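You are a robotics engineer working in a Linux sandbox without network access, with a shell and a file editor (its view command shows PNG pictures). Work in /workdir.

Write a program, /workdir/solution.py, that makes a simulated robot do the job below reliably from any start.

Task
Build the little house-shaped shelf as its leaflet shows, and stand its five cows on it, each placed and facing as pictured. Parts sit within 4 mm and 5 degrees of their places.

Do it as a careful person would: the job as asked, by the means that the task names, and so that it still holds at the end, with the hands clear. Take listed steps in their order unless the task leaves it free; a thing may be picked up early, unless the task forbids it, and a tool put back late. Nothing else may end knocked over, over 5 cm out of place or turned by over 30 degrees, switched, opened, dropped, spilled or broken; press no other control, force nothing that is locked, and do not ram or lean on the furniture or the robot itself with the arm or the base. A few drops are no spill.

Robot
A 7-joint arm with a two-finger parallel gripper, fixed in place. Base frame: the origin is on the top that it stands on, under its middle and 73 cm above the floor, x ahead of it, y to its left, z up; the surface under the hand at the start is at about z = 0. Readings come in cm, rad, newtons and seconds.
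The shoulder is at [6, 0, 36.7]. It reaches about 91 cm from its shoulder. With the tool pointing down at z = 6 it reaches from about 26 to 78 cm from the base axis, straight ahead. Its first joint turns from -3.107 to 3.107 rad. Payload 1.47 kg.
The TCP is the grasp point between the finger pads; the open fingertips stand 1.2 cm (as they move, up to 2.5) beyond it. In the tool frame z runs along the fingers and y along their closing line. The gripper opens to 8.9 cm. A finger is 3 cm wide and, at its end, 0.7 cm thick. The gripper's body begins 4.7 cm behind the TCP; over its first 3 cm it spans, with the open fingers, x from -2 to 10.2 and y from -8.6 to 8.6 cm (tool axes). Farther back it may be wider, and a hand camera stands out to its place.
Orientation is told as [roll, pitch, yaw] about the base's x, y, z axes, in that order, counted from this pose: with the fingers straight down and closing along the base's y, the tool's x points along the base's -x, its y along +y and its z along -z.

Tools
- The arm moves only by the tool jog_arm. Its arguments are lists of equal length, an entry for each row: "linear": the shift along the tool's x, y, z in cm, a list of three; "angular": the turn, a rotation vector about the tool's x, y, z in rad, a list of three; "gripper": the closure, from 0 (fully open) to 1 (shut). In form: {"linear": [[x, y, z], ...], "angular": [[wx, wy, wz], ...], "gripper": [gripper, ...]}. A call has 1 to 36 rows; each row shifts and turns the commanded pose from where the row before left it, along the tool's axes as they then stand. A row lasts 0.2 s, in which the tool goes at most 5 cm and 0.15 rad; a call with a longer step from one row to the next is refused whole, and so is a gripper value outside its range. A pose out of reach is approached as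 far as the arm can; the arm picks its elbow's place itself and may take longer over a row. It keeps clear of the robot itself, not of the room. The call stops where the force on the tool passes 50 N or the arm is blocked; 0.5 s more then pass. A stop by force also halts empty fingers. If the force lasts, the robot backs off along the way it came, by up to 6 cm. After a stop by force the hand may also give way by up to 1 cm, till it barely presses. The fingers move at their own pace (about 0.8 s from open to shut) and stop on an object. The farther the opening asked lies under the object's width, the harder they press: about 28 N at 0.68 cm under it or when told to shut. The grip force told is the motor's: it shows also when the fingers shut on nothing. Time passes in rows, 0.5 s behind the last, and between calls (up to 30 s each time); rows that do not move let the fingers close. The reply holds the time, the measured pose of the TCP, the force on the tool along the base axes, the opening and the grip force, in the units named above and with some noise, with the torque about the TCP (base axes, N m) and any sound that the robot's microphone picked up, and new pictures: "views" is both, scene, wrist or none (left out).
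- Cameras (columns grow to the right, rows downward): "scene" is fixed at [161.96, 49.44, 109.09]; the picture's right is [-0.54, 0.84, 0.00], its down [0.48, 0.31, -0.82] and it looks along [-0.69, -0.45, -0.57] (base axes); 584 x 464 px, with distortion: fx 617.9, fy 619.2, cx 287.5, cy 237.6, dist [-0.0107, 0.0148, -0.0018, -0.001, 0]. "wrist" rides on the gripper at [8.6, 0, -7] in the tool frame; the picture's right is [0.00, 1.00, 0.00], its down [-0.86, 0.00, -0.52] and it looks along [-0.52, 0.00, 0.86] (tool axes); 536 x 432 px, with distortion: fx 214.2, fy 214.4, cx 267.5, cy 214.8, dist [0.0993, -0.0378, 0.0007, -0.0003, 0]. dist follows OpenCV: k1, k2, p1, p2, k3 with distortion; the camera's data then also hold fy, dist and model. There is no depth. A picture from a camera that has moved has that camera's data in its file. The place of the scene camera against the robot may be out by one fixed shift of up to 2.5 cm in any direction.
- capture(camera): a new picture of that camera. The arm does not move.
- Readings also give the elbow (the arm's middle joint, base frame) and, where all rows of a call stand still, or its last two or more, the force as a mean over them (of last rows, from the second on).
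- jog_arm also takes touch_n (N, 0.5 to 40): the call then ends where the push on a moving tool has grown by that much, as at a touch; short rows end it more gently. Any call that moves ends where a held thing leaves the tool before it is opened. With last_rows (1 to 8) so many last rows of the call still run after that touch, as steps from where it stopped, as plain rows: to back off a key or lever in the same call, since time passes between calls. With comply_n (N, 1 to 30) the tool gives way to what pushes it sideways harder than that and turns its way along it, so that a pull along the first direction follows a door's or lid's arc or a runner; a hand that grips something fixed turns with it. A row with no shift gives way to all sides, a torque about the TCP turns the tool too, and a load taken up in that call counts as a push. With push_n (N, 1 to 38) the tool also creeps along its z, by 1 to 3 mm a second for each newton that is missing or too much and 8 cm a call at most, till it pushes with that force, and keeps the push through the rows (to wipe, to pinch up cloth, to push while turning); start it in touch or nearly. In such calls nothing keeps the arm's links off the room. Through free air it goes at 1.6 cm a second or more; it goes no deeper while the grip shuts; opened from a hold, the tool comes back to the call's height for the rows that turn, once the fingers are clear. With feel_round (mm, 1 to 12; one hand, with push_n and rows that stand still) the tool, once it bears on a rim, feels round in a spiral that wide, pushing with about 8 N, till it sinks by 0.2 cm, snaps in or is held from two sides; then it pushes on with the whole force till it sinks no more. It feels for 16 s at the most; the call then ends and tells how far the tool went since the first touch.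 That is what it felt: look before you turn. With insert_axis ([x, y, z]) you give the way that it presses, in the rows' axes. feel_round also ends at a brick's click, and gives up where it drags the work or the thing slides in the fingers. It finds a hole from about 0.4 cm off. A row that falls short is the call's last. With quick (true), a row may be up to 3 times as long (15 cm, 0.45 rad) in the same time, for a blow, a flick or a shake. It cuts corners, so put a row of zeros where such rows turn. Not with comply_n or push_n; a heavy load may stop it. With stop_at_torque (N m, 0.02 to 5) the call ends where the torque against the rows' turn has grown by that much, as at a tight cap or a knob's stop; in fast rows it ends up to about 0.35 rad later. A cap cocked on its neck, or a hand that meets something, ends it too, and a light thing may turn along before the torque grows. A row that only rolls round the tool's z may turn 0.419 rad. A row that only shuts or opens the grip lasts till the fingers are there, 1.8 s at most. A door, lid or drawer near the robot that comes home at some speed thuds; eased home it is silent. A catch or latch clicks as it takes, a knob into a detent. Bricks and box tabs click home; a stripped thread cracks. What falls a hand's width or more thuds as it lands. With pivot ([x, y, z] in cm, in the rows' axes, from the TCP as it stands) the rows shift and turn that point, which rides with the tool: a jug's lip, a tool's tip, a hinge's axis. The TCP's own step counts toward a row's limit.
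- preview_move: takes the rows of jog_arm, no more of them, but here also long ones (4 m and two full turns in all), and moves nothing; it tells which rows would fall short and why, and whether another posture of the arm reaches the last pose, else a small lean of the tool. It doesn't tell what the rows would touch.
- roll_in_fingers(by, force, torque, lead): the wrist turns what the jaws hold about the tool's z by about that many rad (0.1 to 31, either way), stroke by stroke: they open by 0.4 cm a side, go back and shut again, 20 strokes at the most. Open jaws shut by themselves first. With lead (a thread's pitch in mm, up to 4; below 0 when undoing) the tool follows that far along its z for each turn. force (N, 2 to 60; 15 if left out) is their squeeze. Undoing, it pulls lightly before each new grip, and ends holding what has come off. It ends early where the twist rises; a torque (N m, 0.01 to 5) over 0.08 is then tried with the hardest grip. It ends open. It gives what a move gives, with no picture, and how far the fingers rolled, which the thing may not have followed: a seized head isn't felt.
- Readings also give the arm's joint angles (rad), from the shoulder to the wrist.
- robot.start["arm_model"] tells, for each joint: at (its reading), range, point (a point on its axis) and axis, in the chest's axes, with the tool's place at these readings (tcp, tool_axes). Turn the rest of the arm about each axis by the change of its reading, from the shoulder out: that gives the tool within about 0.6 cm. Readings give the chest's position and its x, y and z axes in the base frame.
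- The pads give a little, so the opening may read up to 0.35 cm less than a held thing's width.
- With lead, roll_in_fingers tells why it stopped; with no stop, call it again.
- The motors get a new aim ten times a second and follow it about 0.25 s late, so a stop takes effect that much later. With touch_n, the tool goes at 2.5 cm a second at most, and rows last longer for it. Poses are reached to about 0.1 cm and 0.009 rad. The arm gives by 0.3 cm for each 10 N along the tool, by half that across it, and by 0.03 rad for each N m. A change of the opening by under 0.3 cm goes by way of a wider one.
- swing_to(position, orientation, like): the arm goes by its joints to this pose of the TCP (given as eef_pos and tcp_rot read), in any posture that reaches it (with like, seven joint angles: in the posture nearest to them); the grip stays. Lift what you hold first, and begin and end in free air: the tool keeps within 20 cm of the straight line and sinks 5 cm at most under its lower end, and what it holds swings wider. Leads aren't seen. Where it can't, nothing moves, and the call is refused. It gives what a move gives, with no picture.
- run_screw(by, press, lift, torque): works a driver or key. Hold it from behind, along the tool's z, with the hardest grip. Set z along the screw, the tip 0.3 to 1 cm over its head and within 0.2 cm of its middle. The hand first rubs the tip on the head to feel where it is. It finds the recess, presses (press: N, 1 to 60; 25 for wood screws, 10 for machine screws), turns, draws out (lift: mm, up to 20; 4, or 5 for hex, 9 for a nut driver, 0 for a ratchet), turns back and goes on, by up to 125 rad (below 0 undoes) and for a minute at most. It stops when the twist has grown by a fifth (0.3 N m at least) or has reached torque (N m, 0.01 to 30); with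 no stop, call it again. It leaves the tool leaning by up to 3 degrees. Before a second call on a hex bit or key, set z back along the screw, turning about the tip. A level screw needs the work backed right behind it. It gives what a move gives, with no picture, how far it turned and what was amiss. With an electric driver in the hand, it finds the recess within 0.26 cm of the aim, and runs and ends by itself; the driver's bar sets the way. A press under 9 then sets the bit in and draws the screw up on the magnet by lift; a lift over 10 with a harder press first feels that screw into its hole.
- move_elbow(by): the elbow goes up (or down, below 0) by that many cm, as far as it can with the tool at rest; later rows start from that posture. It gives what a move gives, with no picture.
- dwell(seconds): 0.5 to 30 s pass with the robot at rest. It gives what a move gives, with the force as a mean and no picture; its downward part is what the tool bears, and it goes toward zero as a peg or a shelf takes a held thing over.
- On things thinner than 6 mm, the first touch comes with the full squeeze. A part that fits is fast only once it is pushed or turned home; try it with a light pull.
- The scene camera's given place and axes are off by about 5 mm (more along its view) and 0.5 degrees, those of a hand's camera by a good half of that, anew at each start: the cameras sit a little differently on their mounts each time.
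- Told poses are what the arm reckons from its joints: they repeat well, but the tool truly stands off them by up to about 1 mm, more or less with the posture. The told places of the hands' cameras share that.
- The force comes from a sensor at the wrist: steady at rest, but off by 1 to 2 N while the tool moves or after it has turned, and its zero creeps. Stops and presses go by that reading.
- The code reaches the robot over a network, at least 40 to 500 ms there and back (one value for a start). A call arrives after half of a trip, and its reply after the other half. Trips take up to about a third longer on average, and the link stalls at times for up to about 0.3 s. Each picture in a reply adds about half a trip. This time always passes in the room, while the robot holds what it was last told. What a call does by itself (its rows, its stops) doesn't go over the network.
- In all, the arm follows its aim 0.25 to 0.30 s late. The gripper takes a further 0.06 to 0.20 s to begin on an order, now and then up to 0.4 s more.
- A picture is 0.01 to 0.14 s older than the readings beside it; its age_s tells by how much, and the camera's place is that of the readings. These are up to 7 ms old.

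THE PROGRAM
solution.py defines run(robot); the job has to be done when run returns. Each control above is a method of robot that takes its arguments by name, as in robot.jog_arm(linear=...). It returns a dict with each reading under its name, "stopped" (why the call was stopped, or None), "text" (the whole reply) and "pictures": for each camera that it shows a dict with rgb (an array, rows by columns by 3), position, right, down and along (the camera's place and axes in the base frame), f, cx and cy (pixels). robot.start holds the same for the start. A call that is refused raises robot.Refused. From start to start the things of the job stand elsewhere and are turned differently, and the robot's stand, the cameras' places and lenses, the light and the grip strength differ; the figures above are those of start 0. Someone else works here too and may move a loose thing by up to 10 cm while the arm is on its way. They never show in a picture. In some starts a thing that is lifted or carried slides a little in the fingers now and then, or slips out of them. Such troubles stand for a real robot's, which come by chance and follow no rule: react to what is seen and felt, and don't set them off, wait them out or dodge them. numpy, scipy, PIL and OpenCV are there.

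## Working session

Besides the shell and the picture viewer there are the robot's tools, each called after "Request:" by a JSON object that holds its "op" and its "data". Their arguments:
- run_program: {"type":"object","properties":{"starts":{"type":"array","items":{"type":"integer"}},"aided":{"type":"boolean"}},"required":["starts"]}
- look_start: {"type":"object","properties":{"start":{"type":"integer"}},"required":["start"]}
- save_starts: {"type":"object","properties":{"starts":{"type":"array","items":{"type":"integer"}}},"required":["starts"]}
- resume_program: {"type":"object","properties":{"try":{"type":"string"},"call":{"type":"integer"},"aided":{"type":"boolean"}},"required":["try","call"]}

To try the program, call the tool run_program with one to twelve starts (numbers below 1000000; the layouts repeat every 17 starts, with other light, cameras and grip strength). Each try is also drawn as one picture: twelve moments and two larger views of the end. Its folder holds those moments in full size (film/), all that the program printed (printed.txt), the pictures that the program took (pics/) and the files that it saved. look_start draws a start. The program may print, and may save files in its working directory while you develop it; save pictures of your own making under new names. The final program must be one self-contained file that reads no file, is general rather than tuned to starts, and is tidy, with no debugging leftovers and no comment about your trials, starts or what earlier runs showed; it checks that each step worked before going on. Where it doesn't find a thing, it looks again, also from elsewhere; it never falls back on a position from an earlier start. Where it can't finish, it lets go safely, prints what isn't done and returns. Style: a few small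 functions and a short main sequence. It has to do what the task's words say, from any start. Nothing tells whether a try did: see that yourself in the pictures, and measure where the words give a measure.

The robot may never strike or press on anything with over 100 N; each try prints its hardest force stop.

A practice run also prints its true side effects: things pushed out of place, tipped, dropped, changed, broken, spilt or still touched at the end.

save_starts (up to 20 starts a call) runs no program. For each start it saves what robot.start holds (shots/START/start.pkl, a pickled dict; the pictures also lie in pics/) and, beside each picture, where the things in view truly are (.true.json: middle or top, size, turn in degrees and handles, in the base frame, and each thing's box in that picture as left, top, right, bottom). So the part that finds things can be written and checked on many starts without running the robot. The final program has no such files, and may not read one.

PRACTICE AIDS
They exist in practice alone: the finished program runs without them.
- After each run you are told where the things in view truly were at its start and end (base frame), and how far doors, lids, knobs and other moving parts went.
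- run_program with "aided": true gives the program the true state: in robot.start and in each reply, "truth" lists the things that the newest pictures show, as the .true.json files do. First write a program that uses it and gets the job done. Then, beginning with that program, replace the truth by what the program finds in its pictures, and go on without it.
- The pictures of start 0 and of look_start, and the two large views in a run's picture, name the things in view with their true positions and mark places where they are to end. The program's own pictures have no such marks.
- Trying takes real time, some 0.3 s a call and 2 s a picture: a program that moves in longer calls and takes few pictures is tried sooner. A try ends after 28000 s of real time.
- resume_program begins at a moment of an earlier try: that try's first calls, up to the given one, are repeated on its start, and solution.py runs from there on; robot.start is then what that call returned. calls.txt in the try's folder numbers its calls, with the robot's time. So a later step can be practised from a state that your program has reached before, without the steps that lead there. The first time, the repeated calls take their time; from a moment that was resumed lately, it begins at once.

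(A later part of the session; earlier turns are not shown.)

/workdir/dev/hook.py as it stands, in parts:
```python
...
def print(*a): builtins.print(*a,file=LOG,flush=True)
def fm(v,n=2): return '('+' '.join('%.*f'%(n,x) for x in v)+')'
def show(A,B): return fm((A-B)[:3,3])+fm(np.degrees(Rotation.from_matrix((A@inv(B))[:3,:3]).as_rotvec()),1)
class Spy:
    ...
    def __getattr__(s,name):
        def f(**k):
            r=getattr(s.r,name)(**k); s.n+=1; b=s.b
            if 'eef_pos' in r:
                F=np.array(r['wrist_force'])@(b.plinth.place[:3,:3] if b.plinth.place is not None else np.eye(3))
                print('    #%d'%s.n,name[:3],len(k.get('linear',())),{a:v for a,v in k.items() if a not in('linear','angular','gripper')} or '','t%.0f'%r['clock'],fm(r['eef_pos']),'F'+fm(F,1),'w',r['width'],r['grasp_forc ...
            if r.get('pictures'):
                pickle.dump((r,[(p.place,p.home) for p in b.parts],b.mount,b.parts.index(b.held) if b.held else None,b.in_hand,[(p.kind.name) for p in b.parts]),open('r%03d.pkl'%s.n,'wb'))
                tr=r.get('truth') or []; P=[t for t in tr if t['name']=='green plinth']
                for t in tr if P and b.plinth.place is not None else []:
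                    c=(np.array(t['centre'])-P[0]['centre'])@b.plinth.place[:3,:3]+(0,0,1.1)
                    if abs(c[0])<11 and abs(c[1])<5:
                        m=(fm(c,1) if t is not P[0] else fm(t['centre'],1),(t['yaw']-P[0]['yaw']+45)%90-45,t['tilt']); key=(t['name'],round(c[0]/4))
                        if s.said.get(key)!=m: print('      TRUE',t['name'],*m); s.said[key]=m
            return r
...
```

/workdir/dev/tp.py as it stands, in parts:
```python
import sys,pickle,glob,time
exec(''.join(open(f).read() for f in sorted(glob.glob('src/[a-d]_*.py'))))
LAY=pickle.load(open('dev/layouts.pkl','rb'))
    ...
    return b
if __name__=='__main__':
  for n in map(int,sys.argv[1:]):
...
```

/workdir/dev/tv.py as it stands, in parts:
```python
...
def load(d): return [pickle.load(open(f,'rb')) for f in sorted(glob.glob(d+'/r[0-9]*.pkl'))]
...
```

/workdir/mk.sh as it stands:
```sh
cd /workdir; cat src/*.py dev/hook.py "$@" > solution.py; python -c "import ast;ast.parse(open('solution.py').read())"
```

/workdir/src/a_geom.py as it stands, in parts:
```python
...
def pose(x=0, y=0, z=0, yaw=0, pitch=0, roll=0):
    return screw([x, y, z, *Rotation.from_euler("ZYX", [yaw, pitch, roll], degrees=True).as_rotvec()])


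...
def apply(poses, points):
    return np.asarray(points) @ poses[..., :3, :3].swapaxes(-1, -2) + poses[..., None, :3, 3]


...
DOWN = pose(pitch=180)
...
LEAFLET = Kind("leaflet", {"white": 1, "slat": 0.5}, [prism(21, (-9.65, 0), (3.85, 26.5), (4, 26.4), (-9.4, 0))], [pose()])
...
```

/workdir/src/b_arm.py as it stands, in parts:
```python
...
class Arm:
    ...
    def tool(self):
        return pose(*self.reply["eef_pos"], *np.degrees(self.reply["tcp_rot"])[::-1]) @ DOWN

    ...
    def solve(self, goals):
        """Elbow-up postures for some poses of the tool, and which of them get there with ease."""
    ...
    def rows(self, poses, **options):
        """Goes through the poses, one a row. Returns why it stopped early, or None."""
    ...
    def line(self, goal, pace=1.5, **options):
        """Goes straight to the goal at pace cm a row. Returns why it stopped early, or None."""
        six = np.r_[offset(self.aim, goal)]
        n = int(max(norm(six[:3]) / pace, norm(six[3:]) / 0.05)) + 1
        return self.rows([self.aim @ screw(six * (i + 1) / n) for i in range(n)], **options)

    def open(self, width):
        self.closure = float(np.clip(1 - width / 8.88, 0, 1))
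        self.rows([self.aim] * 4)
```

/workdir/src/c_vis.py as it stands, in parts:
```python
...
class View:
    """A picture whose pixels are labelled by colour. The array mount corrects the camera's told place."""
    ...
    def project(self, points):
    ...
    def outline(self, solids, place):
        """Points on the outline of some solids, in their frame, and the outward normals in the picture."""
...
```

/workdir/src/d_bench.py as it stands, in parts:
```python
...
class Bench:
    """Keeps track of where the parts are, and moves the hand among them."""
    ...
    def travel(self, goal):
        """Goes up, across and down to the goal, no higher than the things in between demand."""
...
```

```bash
cd /workdir; cat dev/vis.py; grep -v -e '^miss' -e '^  search' runs/009_start1/log.txt | awk '!/^    #/ || /stopped|\[/' | sed -e 's/the force on the tool changed.*/TOUCH/' -e 's/q([^)]*)//' | cut -c1-170
```

```text
import pickle,cv2,numpy as np,glob
def camR(p):
    M=np.array([p['right'],p['down'],p['along']]); u,_,v=np.linalg.svd(M); return u@v
def proj(p,X):
    q=(np.asarray(X,float)-p['position'])@camR(p).T
    x=q[...,0]/q[...,2];y=q[...,1]/q[...,2];k1,k2,p1,p2,_=p['dist']
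    r=x*x+y*y; g=1+k1*r+k2*r*r
    u=(x*g+2*p1*x*y+p2*(r+2*x*x))*p['f']+p['cx']; v=(y*g+p1*(r+2*y*y)+2*p2*x*y)*p['fy']+p['cy']
    bad=(r>3)|(q[...,2]<=0)
    return np.stack([np.where(bad,-99,u),np.where(bad,-99,v)],-1)
def rect(p,o,ex,ey,w,h,s):
    u,v=np.meshgrid((np.arange(int(w*s))+.5)/s,(np.arange(int(h*s))+.5)/s)
    m=proj(p,np.array(o)+u[...,None]*np.array(ex)+v[...,None]*np.array(ey)).astype(np.float32)
    return cv2.remap(p['rgb'][...,::-1].copy(),m[...,0],m[...,1],cv2.INTER_CUBIC)
def load(d): return [pickle.load(open(f,'rb')) for f in sorted(glob.glob(d+'/r[0-9]*.pkl'))]
      TRUE green plinth (35.3 -31.2 1.1) 0.0 0
SURVEY [ 0.1981 -0.0189  0.0262 -0.0014 -0.0009  0.0015] [('plint', '(35.3 -31.3 0.0)'), ('leafl', '(35.2 -60.5 0.1)'), ('roof', '(8.6 -45.5 -0.1)'), ('top b', '(67.3 -35
PLAN side board : side board 0 home
  check side board q0.94 v0.81 (0.13 -0.04 0.01)(-0.0 -0.0 -0.0)
  check side board q0.95 v0.50 (0.05 -0.00 -0.01)(0.3 -0.1 0.1)
  check side board q0.96 v0.50 (0.01 0.02 0.02)(-0.1 0.1 -0.1)
      TRUE grooved side board (-9.0 -0.5 12.3) 1.0 0
  check side board q0.95 v0.39 (-0.14 -0.04 0.02)(-0.2 -0.0 0.1)
  check plinth q0.96 v0.29 (0.01 -0.02 -0.01)(0.0 -0.0 -0.2)
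    #35 jog 18 {'touch_n': 5} t116 (42.10 -31.06 11.90) F(0.0 -0.1 0.5) w 5.6 23.4  stopped in row 18: TOUCH
at (-0.07 0.08 0.03)(-0.1 -0.0 -0.2)
      TRUE green plinth (35.3 -31.3 1.1) 0.0 0
      TRUE grooved side board (-8.8 -0.5 9.4) 0.0 0
  check side board q0.93 v0.25 (-0.00 0.04 -0.02)(0.0 0.0 -0.1)
at (-0.07 0.12 0.01)(-0.0 0.0 -0.3)
  check side board q0.96 v0.63 (-0.04 0.11 0.09)(-0.1 0.6 0.3)
PLAN side board : side board 0 home
  check side board q0.90 v0.80 (0.23 -0.07 0.03)(-0.0 0.0 -0.1)
  check side board q0.95 v0.49 (0.08 0.02 0.01)(-0.1 -0.2 0.0)
  check side board q0.95 v0.49 (0.00 0.06 0.03)(-0.1 0.1 -0.1)
      TRUE grooved side board (9.0 -0.5 12.3) 1.0 3
  check side board q0.00 v0.00 (-0.00 -0.00 -0.00)(0.0 -0.0 0.0)
  check plinth q0.00 v0.00 (0.00 0.00 0.00)(0.0 0.0 -0.0)
    #56 jog 18 {'touch_n': 5} t166 (28.55 -30.57 13.30) F(-0.2 -0.0 0.7) w 5.6 23.6  stopped in row 7: TOUCH
at (-0.10 -0.05 1.58)(0.1 -0.1 0.3)
      TRUE grooved side board (8.8 -0.5 11.0) 1.0 3
  check side board q0.00 v0.00 (0.00 0.00 0.00)(-0.0 0.0 0.0)
at (-0.10 -0.05 1.58)(0.1 -0.1 0.3)
      TRUE grooved side board (0.7 -0.3 2.9) 26.0 90
  check side board q0.00 v0.00 (0.00 0.00 0.00)(0.0 0.0 0.0)
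      TRUE grooved side board (0.7 -0.3 2.9) 27.0 90
PLAN black cow : black cow 1 home
PLAN black cow : black cow 1 home
  check black cow q0.67 v0.68 (0.07 -0.01 0.00)(0.0 0.0 -1.7)
  check black cow q0.52 v0.32 (0.10 0.24 0.09)(-0.4 -0.6 -0.8)
  check black cow q0.60 v0.31 (-0.06 0.13 0.23)(-0.3 -0.2 -0.7)
      TRUE grooved side board (0.7 -0.3 2.9) 30.0 90
      TRUE little black cow (-3.7 -0.3 6.0) -2.0 1
  check black cow q0.00 v0.00 (0.00 0.00 0.00)(-0.0 -0.0 0.0)
  check plinth q0.94 v0.25 (0.03 0.03 -0.01)(-0.0 -0.0 -0.0)
    #79 jog 1  t214 (40.27 -31.09 7.39) F(-1.2 1.0 -0.6) w 2.2 24.0  stopped in row 1: the force on the tool passed its limit at 52 N (the readings are from after the sto
    #82 jog 5 {'touch_n': 5} t218 (39.72 -30.52 6.92) F(0.0 -0.4 1.1) w 2.2 23.6  stopped in row 3: TOUCH
at (0.12 -0.08 0.63)(1.4 1.8 0.1)
      TRUE grooved side board (0.7 -0.3 2.9) -35.0 90
      TRUE grooved side board (-8.9 -0.5 9.4) 0.0 0
      TRUE little black cow (-3.6 -0.7 6.1) -5.0 4
  check black cow q0.00 v0.00 (0.00 0.00 -0.00)(-0.0 0.0 -0.0)
at (0.13 -0.08 0.63)(1.4 1.8 0.1)
      TRUE grooved side board (0.7 -0.3 2.9) -41.0 90
      TRUE little black cow (-3.6 -0.6 6.0) -3.0 0
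  check black cow q0.14 v0.21 (0.21 0.20 0.17)(-0.3 0.0 0.2)
PLAN pink cow : pink cow 1 home
PLAN pink cow : pink cow 1 home
  check pink cow q0.67 v0.64 (-0.02 -0.04 0.00)(-0.0 0.0 -0.1)
  check pink cow q0.48 v0.34 (-0.12 0.06 0.07)(0.2 -0.2 0.1)
  check pink cow q0.62 v0.34 (-0.05 -0.03 0.16)(0.1 -0.2 0.0)
      TRUE grooved side board (0.7 -0.3 2.9) 31.0 90
      TRUE little pink cow (3.8 -0.6 6.0) -3.0 1
  check pink cow q0.00 v0.00 (-0.00 -0.00 -0.00)(0.0 0.0 0.0)
  check plinth q0.94 v0.26 (-0.01 0.07 -0.00)(0.0 0.0 0.0)
    #108 jog 5 {'touch_n': 5} t273 (30.49 -30.97 6.66) F(1.3 -1.2 3.7) w 2.04 24.2  stopped in row 3: TOUCH
at (0.14 -0.22 0.34)(0.7 0.6 0.2)
      TRUE grooved side board (1.1 -0.9 2.9) -13.0 90
      TRUE grooved side board (-8.8 -0.5 9.4) 0.0 0
      TRUE little black cow (-3.2 -1.4 6.0) -1.0 0
      TRUE little pink cow (4.1 -0.4 6.2) 1.0 13
  check pink cow q0.00 v0.00 (-0.00 0.00 -0.00)(-0.0 0.0 -0.0)
at (0.14 -0.22 0.34)(0.8 0.6 0.2)
      TRUE grooved side board (1.1 -0.8 2.9) -22.0 90
      TRUE little black cow (-3.2 -1.3 6.0) 0.0 0
      TRUE little pink cow (4.0 -0.7 6.0) 1.0 0
  check pink cow q0.00 v0.00 (0.00 0.00 0.00)(-0.0 0.0 0.0)
PLAN shelf board : shelf board 5 home
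  check shelf board q0.00 v0.80 (0.00 0.00 0.00)(0.0 0.0 0.0)
the shelf board is not where it was
PLAN shelf board : shelf board 5 home
PLAN shelf board : shelf board 5 home
  check shelf board q0.97 v0.80 (-0.03 0.08 0.16)(0.0 -0.0 -0.0)
  check shelf board q0.96 v0.50 (0.08 -0.13 0.06)(-0.2 -0.0 0.2)
  check shelf board q0.96 v0.49 (0.00 -0.02 0.01)(-0.0 0.1 0.0)
  check shelf board q0.91 v0.34 (0.06 0.02 -0.07)(-0.1 -0.6 0.1)
  check plinth q0.80 v0.23 (-0.00 0.01 0.00)(0.0 -0.0 0.0)
at (0.04 0.12 0.05)(0.2 -0.1 -0.2)
      TRUE green plinth (35.4 -31.4 1.1) 0.0 0
      TRUE grooved side board (1.1 -0.8 2.9) -24.0 90
      TRUE grooved side board (-9.0 -0.4 9.4) 0.0 1
      TRUE sliding shelf board (0.4 -0.4 8.9) 0.0 0
      TRUE little black cow (-3.1 -1.3 6.0) -1.0 0
      TRUE little pink cow (4.0 -0.7 6.0) 0.0 0
  check shelf board q0.86 v0.14 (0.00 -0.01 0.02)(-0.0 0.1 0.0)
at (0.04 0.11 0.07)(0.2 0.0 -0.2)
      TRUE grooved side board (1.1 -0.8 2.9) -22.0 90
      TRUE grooved side board (-8.9 -0.4 9.4) 0.0 0
      TRUE sliding shelf board (0.5 -0.4 8.9) 0.0 1
  check shelf board q0.40 v0.07 (-0.00 0.11 0.04)(0.0 -0.1 0.1)
PLAN slat : slat 10 home
  check slat q0.95 v1.00 (0.00 0.07 -0.01)(0.0 -0.0 0.5)
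  check slat q0.59 v0.69 (0.01 -0.10 -0.03)(-0.2 -0.6 0.2)
  check slat q0.79 v0.64 (0.33 -0.06 -0.04)(0.2 -2.7 2.3)
      TRUE pointed back slat (-4.6 2.0 20.0) 3.0 8
  check slat q0.60 v0.58 (0.01 0.51 0.00)(2.2 -0.1 0.5)
  check plinth q0.85 v0.08 (0.06 -0.01 0.00)(0.0 -0.0 -0.1)
at (0.11 -0.12 0.54)(0.2 1.0 -0.4)
      TRUE grooved side board (1.1 -0.9 2.9) 21.0 90
      TRUE grooved side board (-8.8 -0.4 9.4) 0.0 0
      TRUE pointed back slat (-4.6 1.3 12.1) 2.0 15
      TRUE little black cow (-2.9 -2.0 6.0) 7.0 0
      TRUE little pink cow (4.0 -0.7 6.0) 1.0 0
  check slat q0.00 v0.58 (0.00 -0.00 0.00)(0.0 0.0 0.0)
at (0.11 -0.14 0.50)(0.1 1.0 -0.3)
      TRUE grooved side board (1.1 -0.9 2.9) -31.0 90
  check slat q0.11 v0.67 (-0.24 0.07 -0.03)(-0.4 -1.0 0.1)
PLAN slat : roof 0 park(32 -6 0)
  check roof q0.96 v1.00 (-0.04 0.02 -0.00)(0.0 -0.0 -0.1)
  check roof q0.94 v0.77 (-0.04 0.02 0.10)(0.0 -0.3 0.1)
  check roof q0.95 v0.78 (0.01 -0.00 -0.02)(-0.0 0.0 -0.1)
    #179 jog 29  t450 (9.20 -45.22 28.58) F(-0.9 0.1 -0.0) w 0.0 20.0  stopped in row 7: the held thing left the tool; the commanded pose is now the measured one ['heard:
stopped in row 7: the held thing left the tool; the commanded pose is now the measured one
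Traceback (most recent call last):
  File "solution.py", line 849, in run
    try: _run(Spy(robot))
         ~~~~^^^^^^^^^^^^
  File "solution.py", line 810, in run
    do_step(bench, step)
    ~~~~~~~^^^^^^^^^^^^^
  File "solution.py", line 799, in do_step
    park(bench, move.grasp, move.parking)
    ~~~~^^^^^^^^^^^^^^^^^^^^^^^^^^^^^^^^^
  File "solution.py", line 783, in park
    bench.travel(up(2, place @ grasp.tool))
    ~~~~~~~~~~~~^^^^^^^^^^^^^^^^^^^^^^^^^^^
  File "solution.py", line 521, in travel
    return arm.follow(np.vstack([np.linspace(a, b, int(norm(b - a) * 300) + 2) for a, b in zip(corners, corners[1:])]))
           ~~~~~~~~~~^^^^^^^^^^^^^^^^^^^^^^^^^^^^^^^^^^^^^^^^^^^^^^^^^^^^^^^^^^^^^^^^^^^^^^^^^^^^^^^^^^^^^^^^^^^^^^^^^^
  File "solution.py", line 280, in follow
    raise Setback(stopped)
<run_path>.Setback: stopped in row 7: the held thing left the tool; the commanded pose is now the measured one
```

View /workdir/runs/009_start1/film.png

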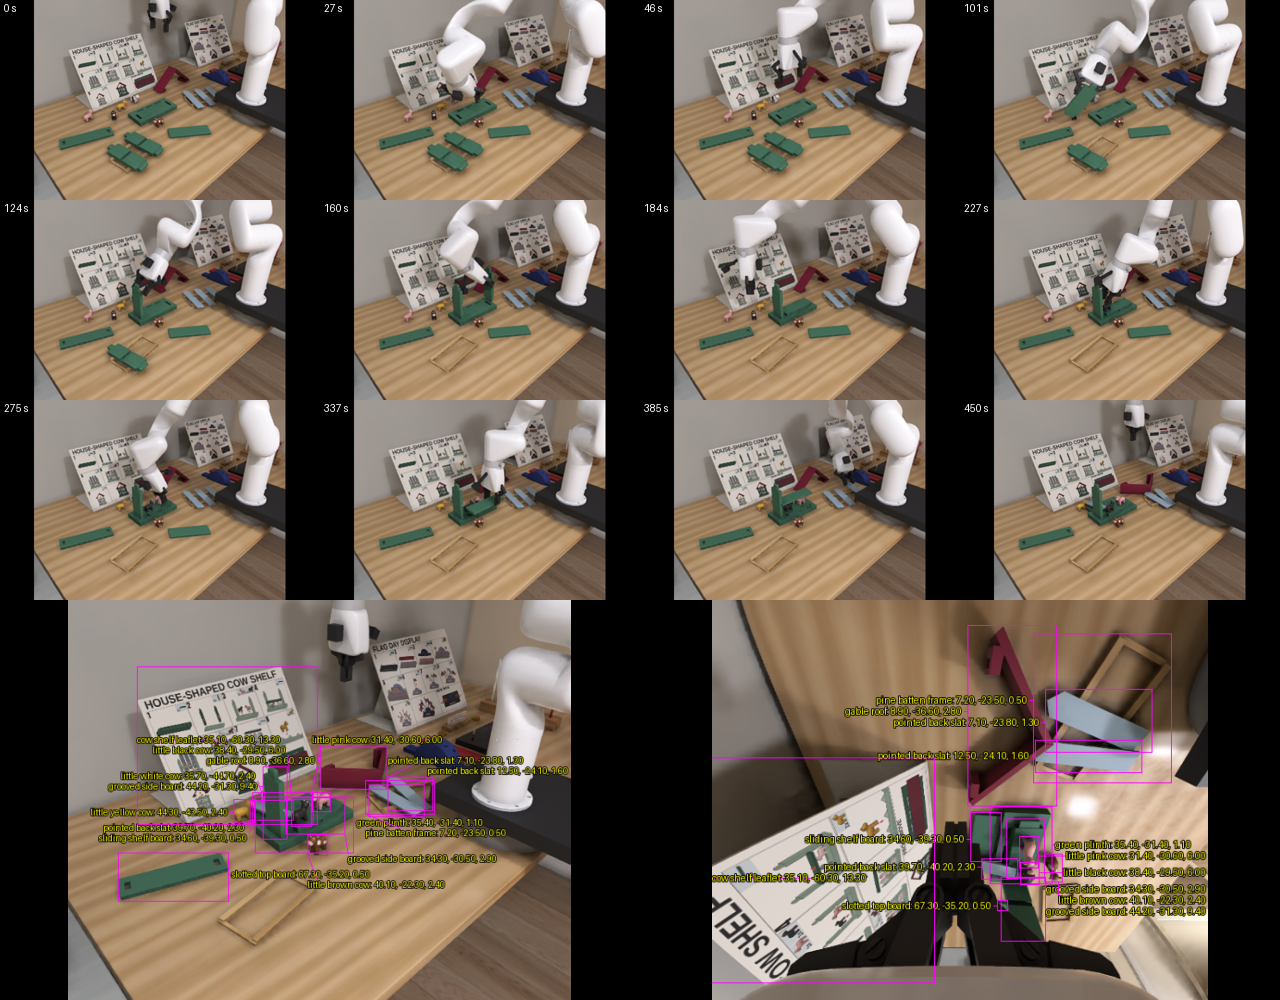

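```bash
cd /workdir; cat > dev/lg.sh <<'E'
# usage: lg.sh dir [from] [to]  short log
grep -v -e '^miss' -e '^  search' $1/log.txt | awk '!/^    #/ || /stopped|\[/' | sed -e 's/the force on the tool changed[^[]*/TOUCH/' -e 's/q([^)]*)//' -e 's/grooved side board/side/;s/pointed back slat/slat/;s/little //;s/sliding shelf board/shelf/;s/^ *//' | cut -c1-170 | sed -n "${2:-1},${3:-999}p"
E
sh dev/lg.sh runs/009_start3 | grep -v '^at' | head -90
```

```text
TRUE green plinth (44.6 -27.3 1.1) 0.0 0
SURVEY [-0.0079  0.1132 -0.0266 -0.0028  0.0003  0.0046] [('plint', '(44.6 -27.4 -0.0)'), ('leafl', '(44.1 -54.2 0.1)'), ('roof', '(20.7 -37.5 -0.1)'), ('top b', '(74.9 -
PLAN side board : side board 24 park(69 -19 2)
check side board q0.97 v1.00 (0.11 0.00 0.06)(0.0 0.0 -0.2)
check side board q0.96 v0.54 (-0.01 -0.01 0.02)(0.1 -0.1 0.3)
check side board q0.97 v0.51 (-0.02 0.03 0.02)(-0.1 -0.0 -0.0)
PLAN side board : side board 0 home
PLAN side board : side board 0 home
check side board q0.91 v0.80 (-0.02 0.03 0.02)(-0.0 -0.0 -0.0)
check side board q0.95 v0.50 (0.06 0.07 0.10)(-1.4 -0.1 0.1)
check side board q0.96 v0.48 (0.01 -0.04 -0.31)(-3.3 -0.3 -0.0)
TRUE side (-8.8 -0.4 12.5) 0.0 1
check side board q0.94 v0.32 (-0.12 0.05 0.05)(0.2 -0.0 0.1)
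check plinth q0.96 v0.33 (-0.12 -0.04 -0.01)(0.0 0.0 -0.0)
#49 jog 18 {'touch_n': 5} t137 (51.32 -26.46 11.91) F(-0.4 -0.4 0.4) w 5.59 20.5  stopped in row 18: TOUCH
TRUE side (-8.8 -0.5 9.4) 0.0 0
check side board q0.90 v0.17 (-0.07 0.01 -0.00)(-0.1 -0.2 -0.0)
check side board q0.97 v0.58 (-0.04 -0.05 0.12)(0.0 0.6 -0.2)
PLAN side board : side board 26 park(46 -8 1)
check side board q0.29 v1.00 (0.25 0.72 0.01)(-0.0 0.0 -0.0)
the side board is not where it was
PLAN side board : side board 26 park(46 -8 1)
PLAN side board : side board 29 park(69 -19 2)
check side board q0.95 v0.51 (0.00 0.01 0.01)(0.0 0.0 -0.0)
check side board q0.93 v0.21 (0.01 0.03 0.01)(0.0 -0.1 -0.2)
check side board q0.96 v0.31 (-0.00 -0.00 0.01)(-0.0 -0.0 -0.0)
#72 jog 8 {'touch_n': 4} t195 (68.14 -16.11 3.78) F(-0.1 -0.1 0.7) w 5.59 21.2  stopped in row 8: TOUCH
PLAN side board : side board 0 home
PLAN side board : side board 0 home
check side board q0.90 v0.80 (0.02 -0.01 0.01)(-0.0 -0.0 -0.0)
check side board q0.95 v0.49 (0.02 0.05 0.07)(-1.0 0.1 0.1)
check side board q0.96 v0.49 (0.02 0.02 -0.02)(0.1 0.3 0.1)
TRUE side (8.8 -0.7 12.5) 0.0 1
check side board q0.00 v0.00 (0.00 0.00 0.00)(-0.0 -0.0 0.0)
check plinth q0.00 v0.00 (0.00 0.00 0.00)(0.0 0.0 0.0)
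#93 jog 18 {'touch_n': 5} t235 (37.95 -27.20 13.55) F(-0.1 -0.1 0.5) w 5.59 20.4  stopped in row 7: TOUCH
TRUE side (8.6 -0.5 11.0) 0.0 1
check side board q0.00 v0.00 (0.00 0.00 -0.00)(-0.0 0.0 -0.0)
check side board q0.00 v0.00 (0.00 0.00 0.00)(-0.0 0.0 0.0)
PLAN black cow : black cow 1 home
PLAN black cow : black cow 1 home
check black cow q0.70 v0.69 (0.10 -0.02 0.00)(-0.0 -0.0 -0.0)
check black cow q0.57 v0.35 (0.12 0.12 0.08)(-0.4 0.0 -0.9)
check black cow q0.65 v0.37 (0.03 -0.00 0.04)(-0.7 -0.7 0.1)
TRUE black cow (-3.8 -0.3 5.9) -2.0 2
check black cow q0.00 v0.00 (0.00 0.00 -0.00)(0.0 -0.0 -0.0)
check plinth q0.94 v0.28 (0.07 0.03 -0.01)(-0.0 -0.0 0.0)
#120 jog 5 {'touch_n': 5} t287 (49.52 -26.26 6.53) F(-0.1 -0.1 0.6) w 1.99 21.2  stopped in row 5: TOUCH
TRUE black cow (-3.8 -0.3 4.6) -2.0 2
check black cow q0.00 v0.00 (0.00 0.00 -0.00)(0.0 0.0 0.0)
TRUE black cow (-3.8 -0.3 4.6) -2.0 0
check black cow q0.00 v0.00 (0.00 0.00 0.00)(0.0 0.0 0.0)
PLAN pink cow : pink cow 13 home
PLAN pink cow : pink cow 3 home
check pink cow q0.72 v0.63 (-0.02 -0.00 0.00)(-0.0 -0.0 -0.4)
check pink cow q0.22 v0.33 (-0.06 -0.05 -0.02)(0.0 0.1 -0.1)
check pink cow q0.39 v0.33 (-0.04 -0.00 0.06)(0.3 -0.6 -0.1)
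TRUE pink cow (4.0 -0.3 6.1) -5.0 1
check pink cow q0.00 v0.00 (0.00 0.00 0.00)(0.0 -0.0 0.0)
check plinth q0.54 v0.27 (0.04 -0.06 0.00)(0.0 -0.0 0.1)
TRUE pink cow (3.8 -0.4 4.6) -5.0 1
check pink cow q0.00 v0.00 (0.00 -0.00 0.00)(0.0 -0.0 -0.0)
TRUE pink cow (3.8 -0.4 4.6) -5.0 0
check pink cow q0.00 v0.00 (0.00 0.00 0.00)(0.0 0.0 0.0)
PLAN shelf board : shelf board 1 home
check shelf board q0.98 v0.85 (0.02 -0.07 0.11)(-0.0 0.0 -0.0)
check shelf board q0.96 v0.54 (0.12 0.03 0.10)(0.2 -0.2 -0.0)
check shelf board q0.96 v0.54 (0.02 -0.02 -0.01)(-0.1 0.0 0.0)
check shelf board q0.94 v0.36 (-0.04 0.10 -0.09)(0.2 -0.7 0.1)
check plinth q0.93 v0.23 (-0.03 0.06 0.00)(-0.0 -0.0 0.0)
TRUE shelf (-0.0 -0.3 8.9) 0.0 1
check shelf board q0.90 v0.20 (0.00 -0.02 0.08)(-0.0 0.0 0.1)
TRUE side (-8.7 -0.4 9.4) 0.0 1
TRUE shelf (0.1 -0.3 7.8) 0.0 9
check shelf board q0.50 v0.05 (-0.00 0.12 0.02)(0.0 -0.1 0.5)
PLAN slat : roof 5 park(50 -2 0)
check roof q0.95 v1.00 (-0.00 0.00 -0.05)(-0.0 0.0 0.1)
check roof q0.93 v0.62 (0.06 0.12 0.10)(-0.3 -0.1 -0.2)
check roof q0.96 v0.61 (0.01 0.04 0.05)(-0.3 -0.3 0.1)
PLAN slat : slat 2 home
PLAN slat : slat 2 home
check slat q0.80 v1.00 (-0.10 -0.01 0.02)(0.0 -0.0 -0.3)
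#197 jog 5 {'touch_n': 6} t441 (25.58 -25.21 3.39) F(-0.3 0.1 -0.1) w 4.85 0.2  stopped in row 5: TOUCH
the fingers met something beside the slat
PLAN slat : slat 2 home
PLAN slat : slat 2 home
check slat q0.86 v1.00 (-0.10 -0.02 0.04)(0.0 -0.0 -0.3)
#204 jog 5 {'touch_n': 6} t462 (25.68 -24.85 3.06) F(-0.1 0.0 0.1) w 4.85 0.0  stopped in row 5: TOUCH
check slat q0.82 v0.82 (0.01 -0.06 0.07)(1.0 -0.2 -0.3)
check slat q0.96 v0.81 (-0.02 0.03 0.00)(-0.2 -0.0 0.0)
```

View /workdir/runs/009_start3/film.png

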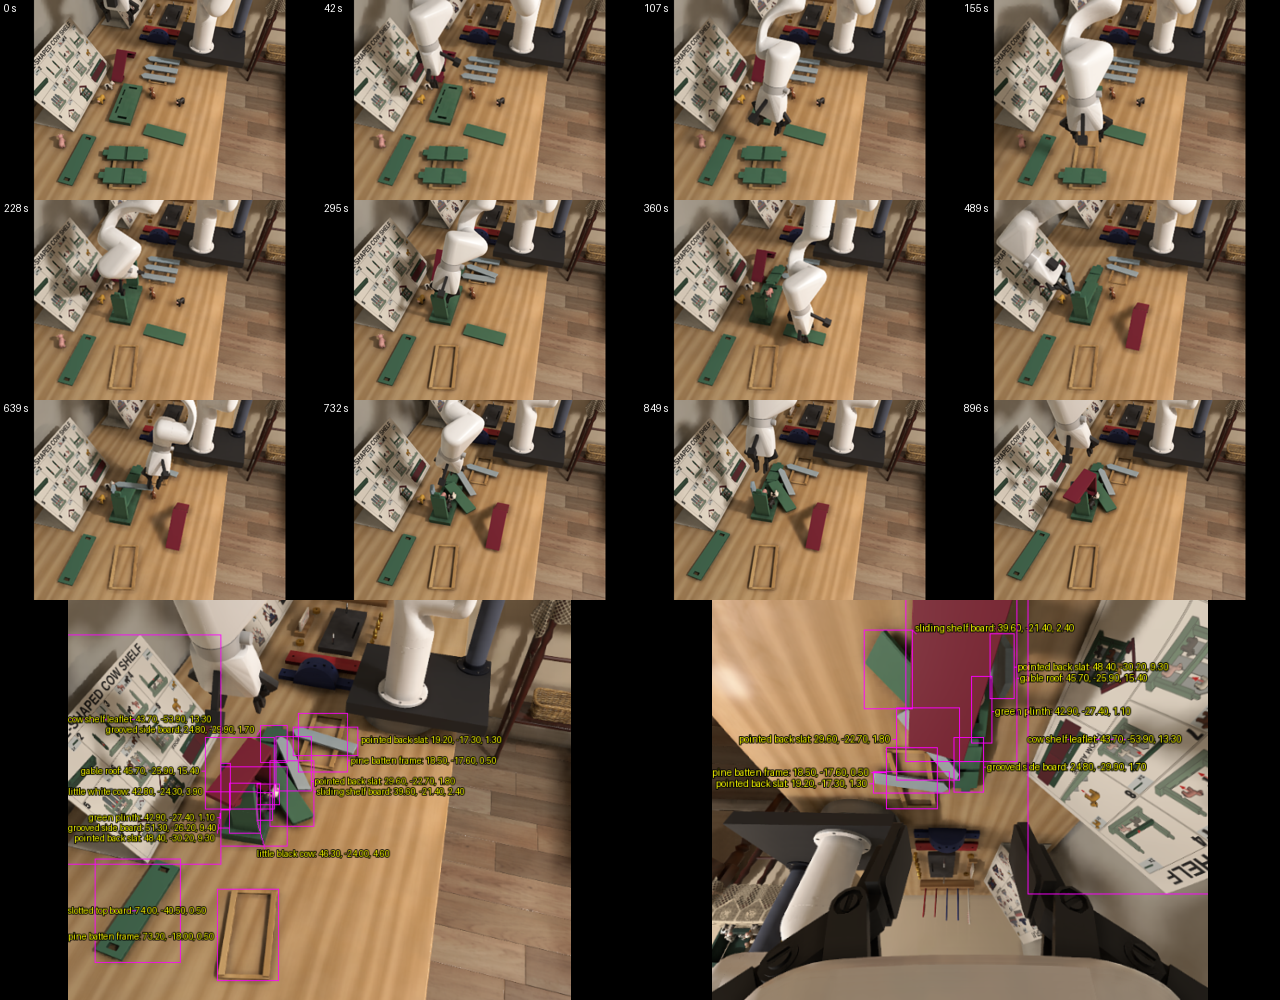

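```bash
cd /workdir; cat > dev/ov.py <<'E'
# usage: ov.py out.png dir:n dir:n ...   overlay of the believed outlines
import sys,pickle,glob
exec(''.join(open(f).read() for f in sorted(glob.glob('src/[a-d]_*.py'))))
def state(d,n):
    r,pl,mount,held,inh,names=pickle.load(open(f'{d}/r{int(n):03d}.pkl','rb'))[:6]
    class R: start=pickle.load(open('shots/0/start.pkl','rb'))
    b=Bench(R); b.mount[:]=mount
    if 'eef_pos' in r: b.arm.reply=r; b.arm.aim=b.arm.tool
    for p,(pl_,h) in zip(b.parts,pl): p.place,p.home=pl_,h
    if held is not None: b.held,b.in_hand=b.parts[held],inh
    return b,r
def draw(b,r,S=1.5,lines=True):
    cam='wrist' if 'wrist' in r['pictures'] else 'scene'
    v=View(r['pictures'][cam],b.mount*(cam=='wrist')); im=cv2.resize(r['pictures'][cam]['rgb'][...,::-1],None,fx=S,fy=S,interpolation=cv2.INTER_CUBIC)
    im=np.uint8(255*(im/255)**.75)
    for p in b.parts if lines else []:
        if p.place is None or p.kind is LEAFLET: continue
        pl=b.arm.tool@b.in_hand if p is b.held else p.place
        try: pts,_=v.outline(p.kind.solids,pl)
        except Exception: continue
        for u in (v.project(apply(pl,pts))+.5)*S-.5:
            if abs(u).max()<3000: cv2.circle(im,tuple(np.int32(np.round(u))),1,(0,0,255) if p is b.held else (0,255,255),-1)
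    return im
if __name__=='__main__':
    ims=[]
    for a in sys.argv[2:]:
        d,ns=a.split(':')
        for n in ns.split(','):
            b,r=state('runs/'+d.replace('s','_start'),n.strip('-')); im=draw(b,r,1.2,'-' not in n)[:450]; cv2.putText(im,d+':'+n,(5,20),0,.6,(255,255,255),2); ims.append(im)
    ims=[cv2.resize(i,(643,450)) for i in ims]; c=2 if len(ims)<5 else 3
    while len(ims)%c: ims.append(ims[0]*0)
    cv2.imwrite(sys.argv[1],np.vstack([np.hstack(ims[i:i+c]) for i in range(0,len(ims),c)]))
E
ls runs/009_start1/*.pkl | tr '\n' ' ' | sed 's#runs/009_start1/r##g;s/.pkl//g'; echo; ls runs/009_start3/*.pkl | tr '\n' ' '| sed 's#runs/009_start3/r##g;s/.pkl//g'; python dev/ov.py v/a.png 009s13:24,28,52,75,78 009s1:28
```

```text
003 005 007 009 011 013 015 017 020 024 026 029 037 040 041 045 049 051 053 058 061 062 064 067 071 073 076 084 087 088 090 093 097 099 102 110 113 114 118 120 123 127 129 131 140 143 144 147 151 153 156 164 167 168 172 176 178 
003 005 007 009 011 013 015 017 020 024 026 032 035 039 041 043 051 054 055 059 061 064 068 070 076 079 083 085 087 095 098 099 101 105 109 111 114 122 125 126 128 131 135 137 140 148 151 152 156 160 162 164 173 176 177 180 184 186 192 195 199 202 206 208 211 219 222 223 226 230 232 235 243 246 247 251 253 256 258 261 263 266 268 271 273 277 281 283 286 294 297 298 300 304 308 310 313 321 324 325 328 332 335 341 344 348 351 356 359 363 365 368 376 379 380 384 388 390 393 401 404 405 Traceback (most recent call last):
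  File "/workdir/dev/ov.py", line 29, in <module>
    b,r=state('runs/'+d.replace('s','_start'),n.strip('-')); im=draw(b,r,1.2,'-' not in n)[:450]; cv2.putText(im,d+':'+n,(5,20),0,.6,(255,255,255),2); ims.append(im)
        ~~~~~^^^^^^^^^^^^^^^^^^^^^^^^^^^^^^^^^^^^^^^^^^^^^^
  File "/workdir/dev/ov.py", line 5, in state
    r,pl,mount,held,inh,names=pickle.load(open(f'{d}/r{int(n):03d}.pkl','rb'))[:6]
                                          ~~~~^^^^^^^^^^^^^^^^^^^^^^^^^^^^^^^
FileNotFoundError: [Errno 2] No such file or directory: 'runs/009_start1/r028.pkl'
```

View /workdir/v/a.png

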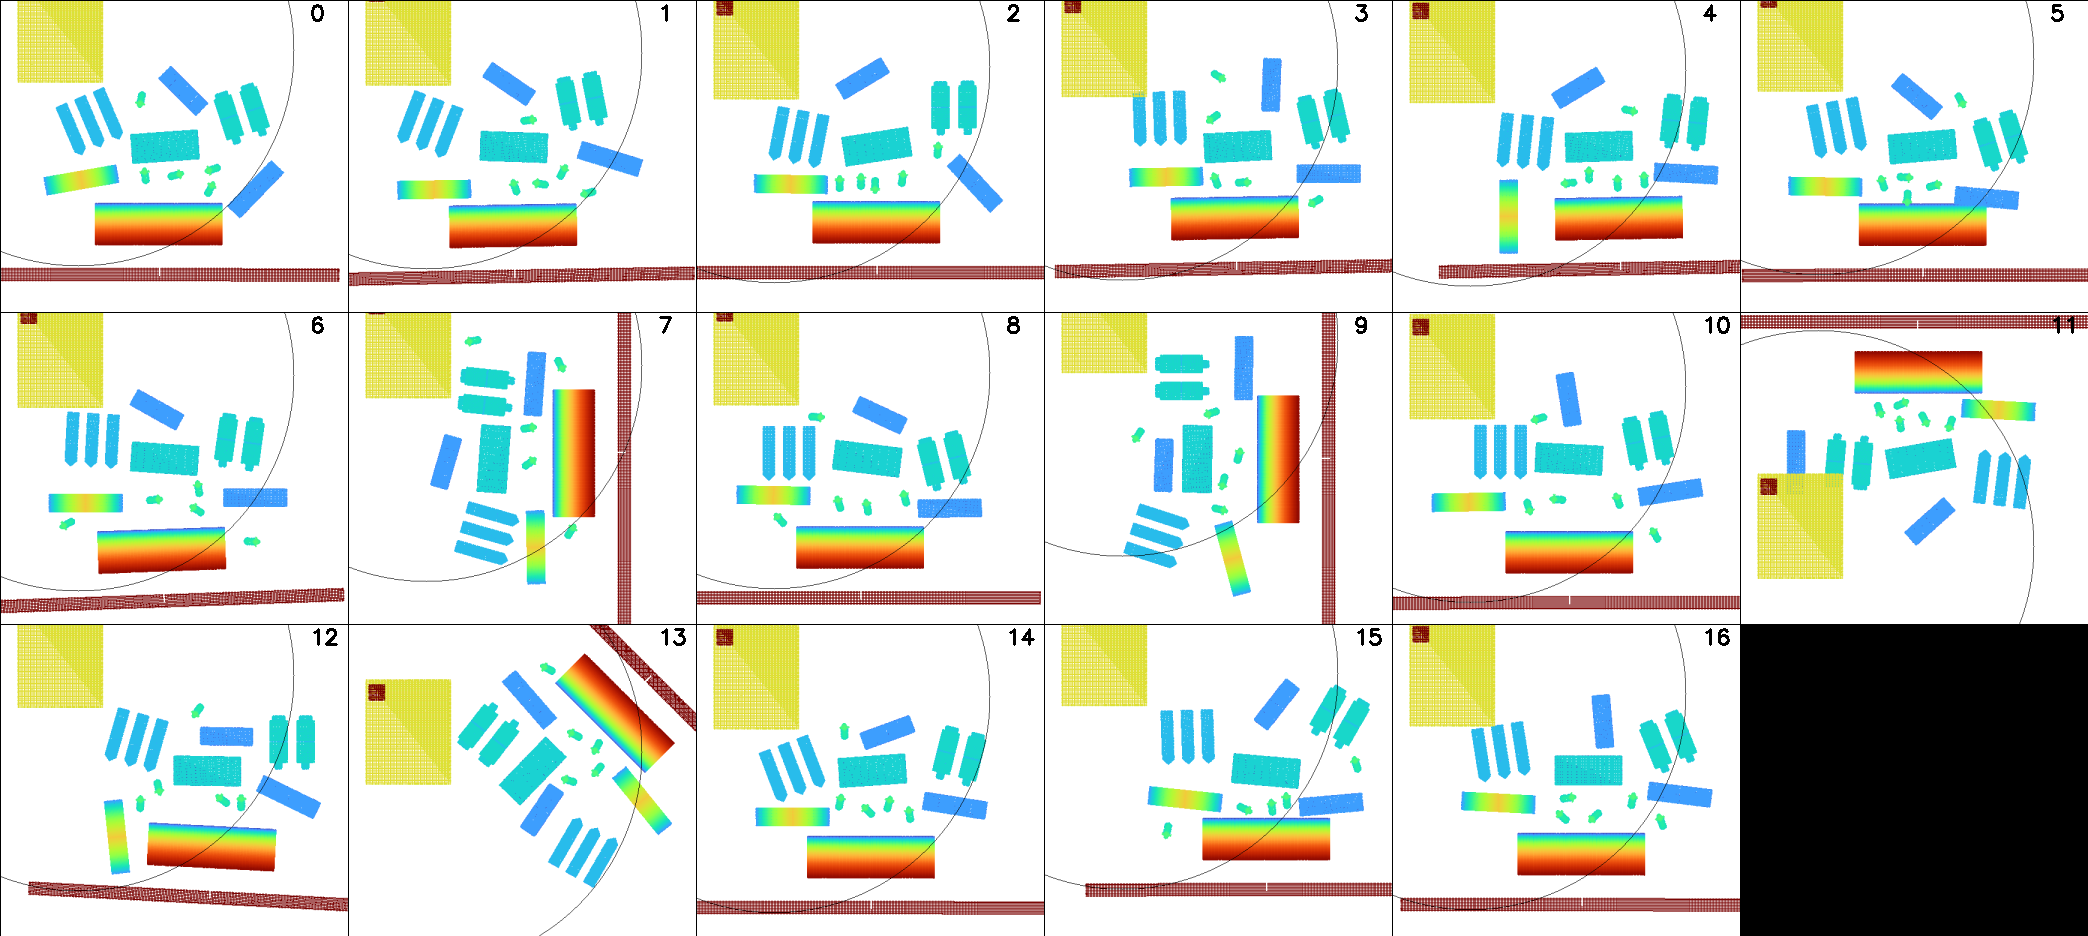

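```bash
cd /workdir; cp v/a.png v/layouts.png; python dev/ov.py v/a.png 009s13:24,52,75 009s1:26,53,156
```

```text
(no output)
```

View /workdir/v/a.png

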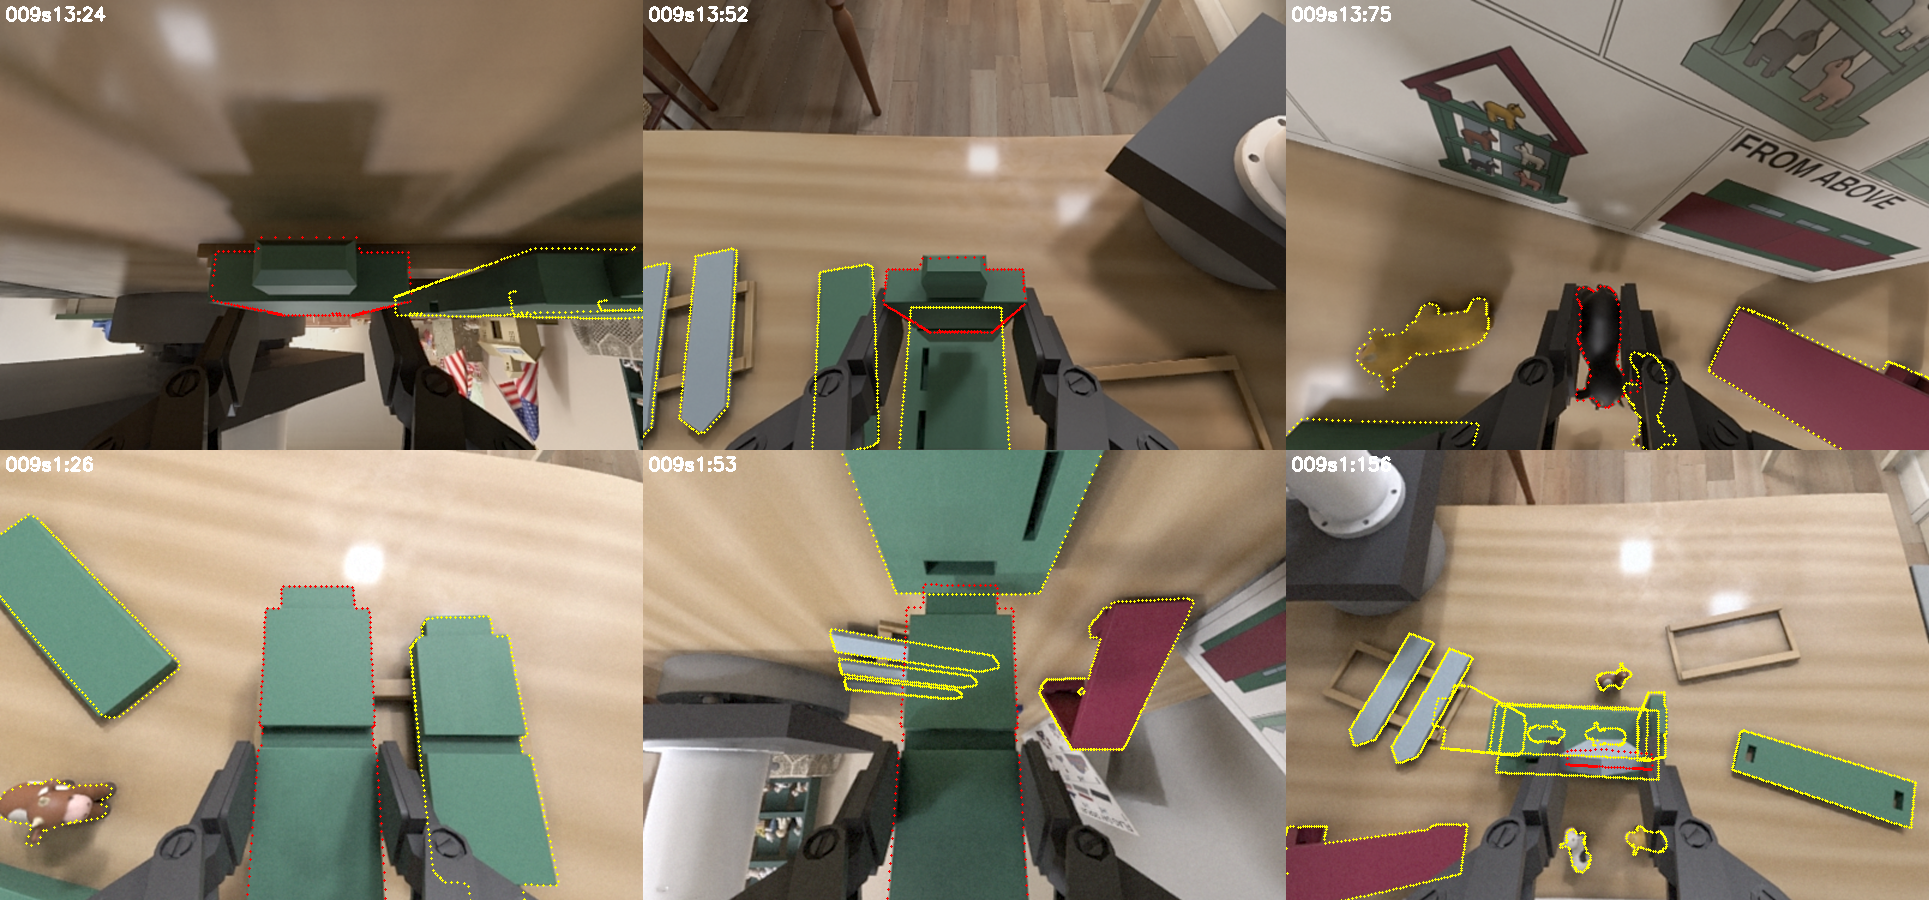

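```bash
cd /workdir; python - <<'E'
import pickle
s=pickle.load(open('shots/0/start.pkl','rb')); print(s['arm_model']['range']); 
r=pickle.load(open('runs/009_start13/r036.pkl','rb'))[0]; print({k:v for k,v in r.items() if k not in('pictures','truth')})
E
cat > dev/e4.py <<'E'
def _run(robot):
    b=Bench(robot); arm=b.arm; R=robot.r
    g=pose(45,-20,30,180,20)@DOWN
    b.travel(g); arm.rows([arm.aim]*2); t0=arm.tool
    def say(tag):
        r=arm.reply; print(tag,'aim',fm((arm.aim-g)[:3,3]),'err',show(arm.tool,arm.aim),fm(r['joint angles'],3),'t%.1f'%r['clock'],fm(r['wrist_force']),fm(r['moment'],3))
    arm.robot=R
    for i in range(14): arm.rows([pose(.03)@arm.aim]); say('+')
    for i in range(3): arm.rows([arm.aim]*3); say('0')
    for i in range(8): arm.rows([pose(-.03)@arm.aim]); say('-')
    for i in range(5): a=arm.aim; arm.rows([pose(z=.6)@a,pose(z=.3)@a,a]); say('v')
    for gg in (pose(45,-20,30,90,20)@DOWN,pose(45,10,30,270,-30)@DOWN,pose(35,-30,30,0,30)@DOWN):
        q=arm.solve([gg])[0][0]; print(fm(q,3))
        try:
            arm.reply=R.swing_to(position=gg[:3,3].tolist(),orientation=Rotation.from_matrix((gg@inv(DOWN))[:3,:3]).as_euler('xyz').tolist(),like=q.tolist()); arm.aim=gg; say('sw'); arm.rows([arm.aim]*2); say('sw0'); arm.line(pose(z=-8)@arm.aim); say('dn')
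        except R.Refused as e: print(e)
E
sh mk.sh dev/e4.py
```

```text
[[-3.05433, 3.05433], [-2.02458, 2.05949], [-3.05433, 3.05433], [-0.05236, 3.15905], [-3.05433, 3.05433], [-1.65806, 3.10669], [-3.05433, 3.05433]]
{'stopped': None, 'text': "clock: 113.1\neef_pos: [45.81, -1.16, 11.84]\ntcp_rot: [-0.014, 0.78, -2.348]\nwrist_force: [0.1, 0.1, -0.6]\nmean force: [0.09, 0.12, -0.55]\nmoment: [-0.02, 0.0, 0.0]\nwidth: 5.61\ngrasp_force: 22.6\njoint angles: [-0.269, 0.22, 0.0, 2.597, 1.71, 0.677, -2.662]\nelbow: [17.1, -3.09, 64.18]\njoints allow a turn about the tool's z of: [5.585, -0.349]\nchest position: [-0.0, 0.01, 36.69]\nchest axes: [[1.0, 0.0, 0.0], [0.0, 1.0, 0.0], [0.0, 0.0, 1.0]]", 'clock': 113.1, 'eef_pos': [45.81, -1.16, 11.84], 'tcp_rot': [-0.014, 0.78, -2.348], 'wrist_force': [0.1, 0.1, -0.6], 'mean force': [0.09, 0.12, -0.55], 'moment': [-0.02, 0.0, 0.0], 'width': 5.61, 'grasp_force': 22.6, 'joint angles': [-0.269, 0.22, 0.0, 2.597, 1.71, 0.677, -2.662], 'elbow': [17.1, -3.09, 64.18], "joints allow a turn about the tool's z of": [5.585, -0.349], 'chest position': [-0.0, 0.01, 36.69], 'chest axes': [[1.0, 0.0, 0.0], [0.0, 1.0, 0.0], [0.0, 0.0, 1.0]]}
```

Request:
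{"op": "run_program", "data": {"starts": [11], "aided": true}}

```text
start 11: the program ran to its end; ended at 66 s after 41 calls; force stops 0; side effects: none; picture: runs/010_start11/film.png
truly, at the start (base frame, cm): green plinth middle [40.2, 29.3, 1.1], turned 10.0 degrees; grooved side board middle [11.8, 28.7, 1.7], turned -95.0 degrees; grooved side board middle [20.8, 27.9, 1.7], turned -95.0 degrees; pointed back slat middle [60.8, 23.4, 1.3], turned -7.0 degrees; pointed back slat middle [67.5, 22.6, 1.3], turned -7.0 degrees; pointed back slat middle [74.1, 21.7, 1.3], turned -7.0 degrees; sliding shelf board middle [43.3, 8.4, 0.5], turned 42.0 degrees; slotted top board middle [-1.3, 28.0, 0.5], turned 90.0 degrees; gable roof middle [66.2, 45.5, 5.6], turned -3.0 degrees; little black cow middle [41.4, 42.5, 2.4], turned -63.0 degrees; little pink cow middle [26.4, 45.6, 2.4], turned -71.0 degrees; little brown cow middle [50.2, 41.0, 2.4], turned -109.0 degrees; little white cow middle [33.4, 40.8, 2.4], turned 98.0 degrees; little yellow cow middle [33.7, 47.5, 2.4], turned 24.0 degrees; cow shelf leaflet middle [39.5, 60.9, 13.3], turned 0.0 degrees; pine batten frame middle [16.3, 28.1, 0.5], turned -5.0 degrees
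truly, at the end (base frame, cm): green plinth middle [40.2, 29.3, 1.1], turned 10.0 degrees; grooved side board middle [11.8, 28.7, 1.7], turned -95.0 degrees; grooved side board middle [20.8, 27.9, 1.7], turned -95.0 degrees; pointed back slat middle [60.8, 23.4, 1.3], turned -7.0 degrees; pointed back slat middle [67.5, 22.6, 1.3], turned -7.0 degrees; pointed back slat middle [74.1, 21.7, 1.3], turned -7.0 degrees; sliding shelf board middle [43.3, 8.4, 0.5], turned 42.0 degrees; slotted top board middle [-1.3, 28.0, 0.5], turned 90.0 degrees; gable roof middle [66.2, 45.5, 5.6], turned -3.0 degrees; little black cow middle [41.4, 42.5, 2.4], turned -63.0 degrees; little pink cow middle [26.4, 45.6, 2.4], turned -71.0 degrees; little brown cow middle [50.2, 41.0, 2.4], turned -109.0 degrees; little white cow middle [33.4, 40.8, 2.4], turned 98.0 degrees; little yellow cow middle [33.7, 47.5, 2.4], turned 24.0 degrees
```

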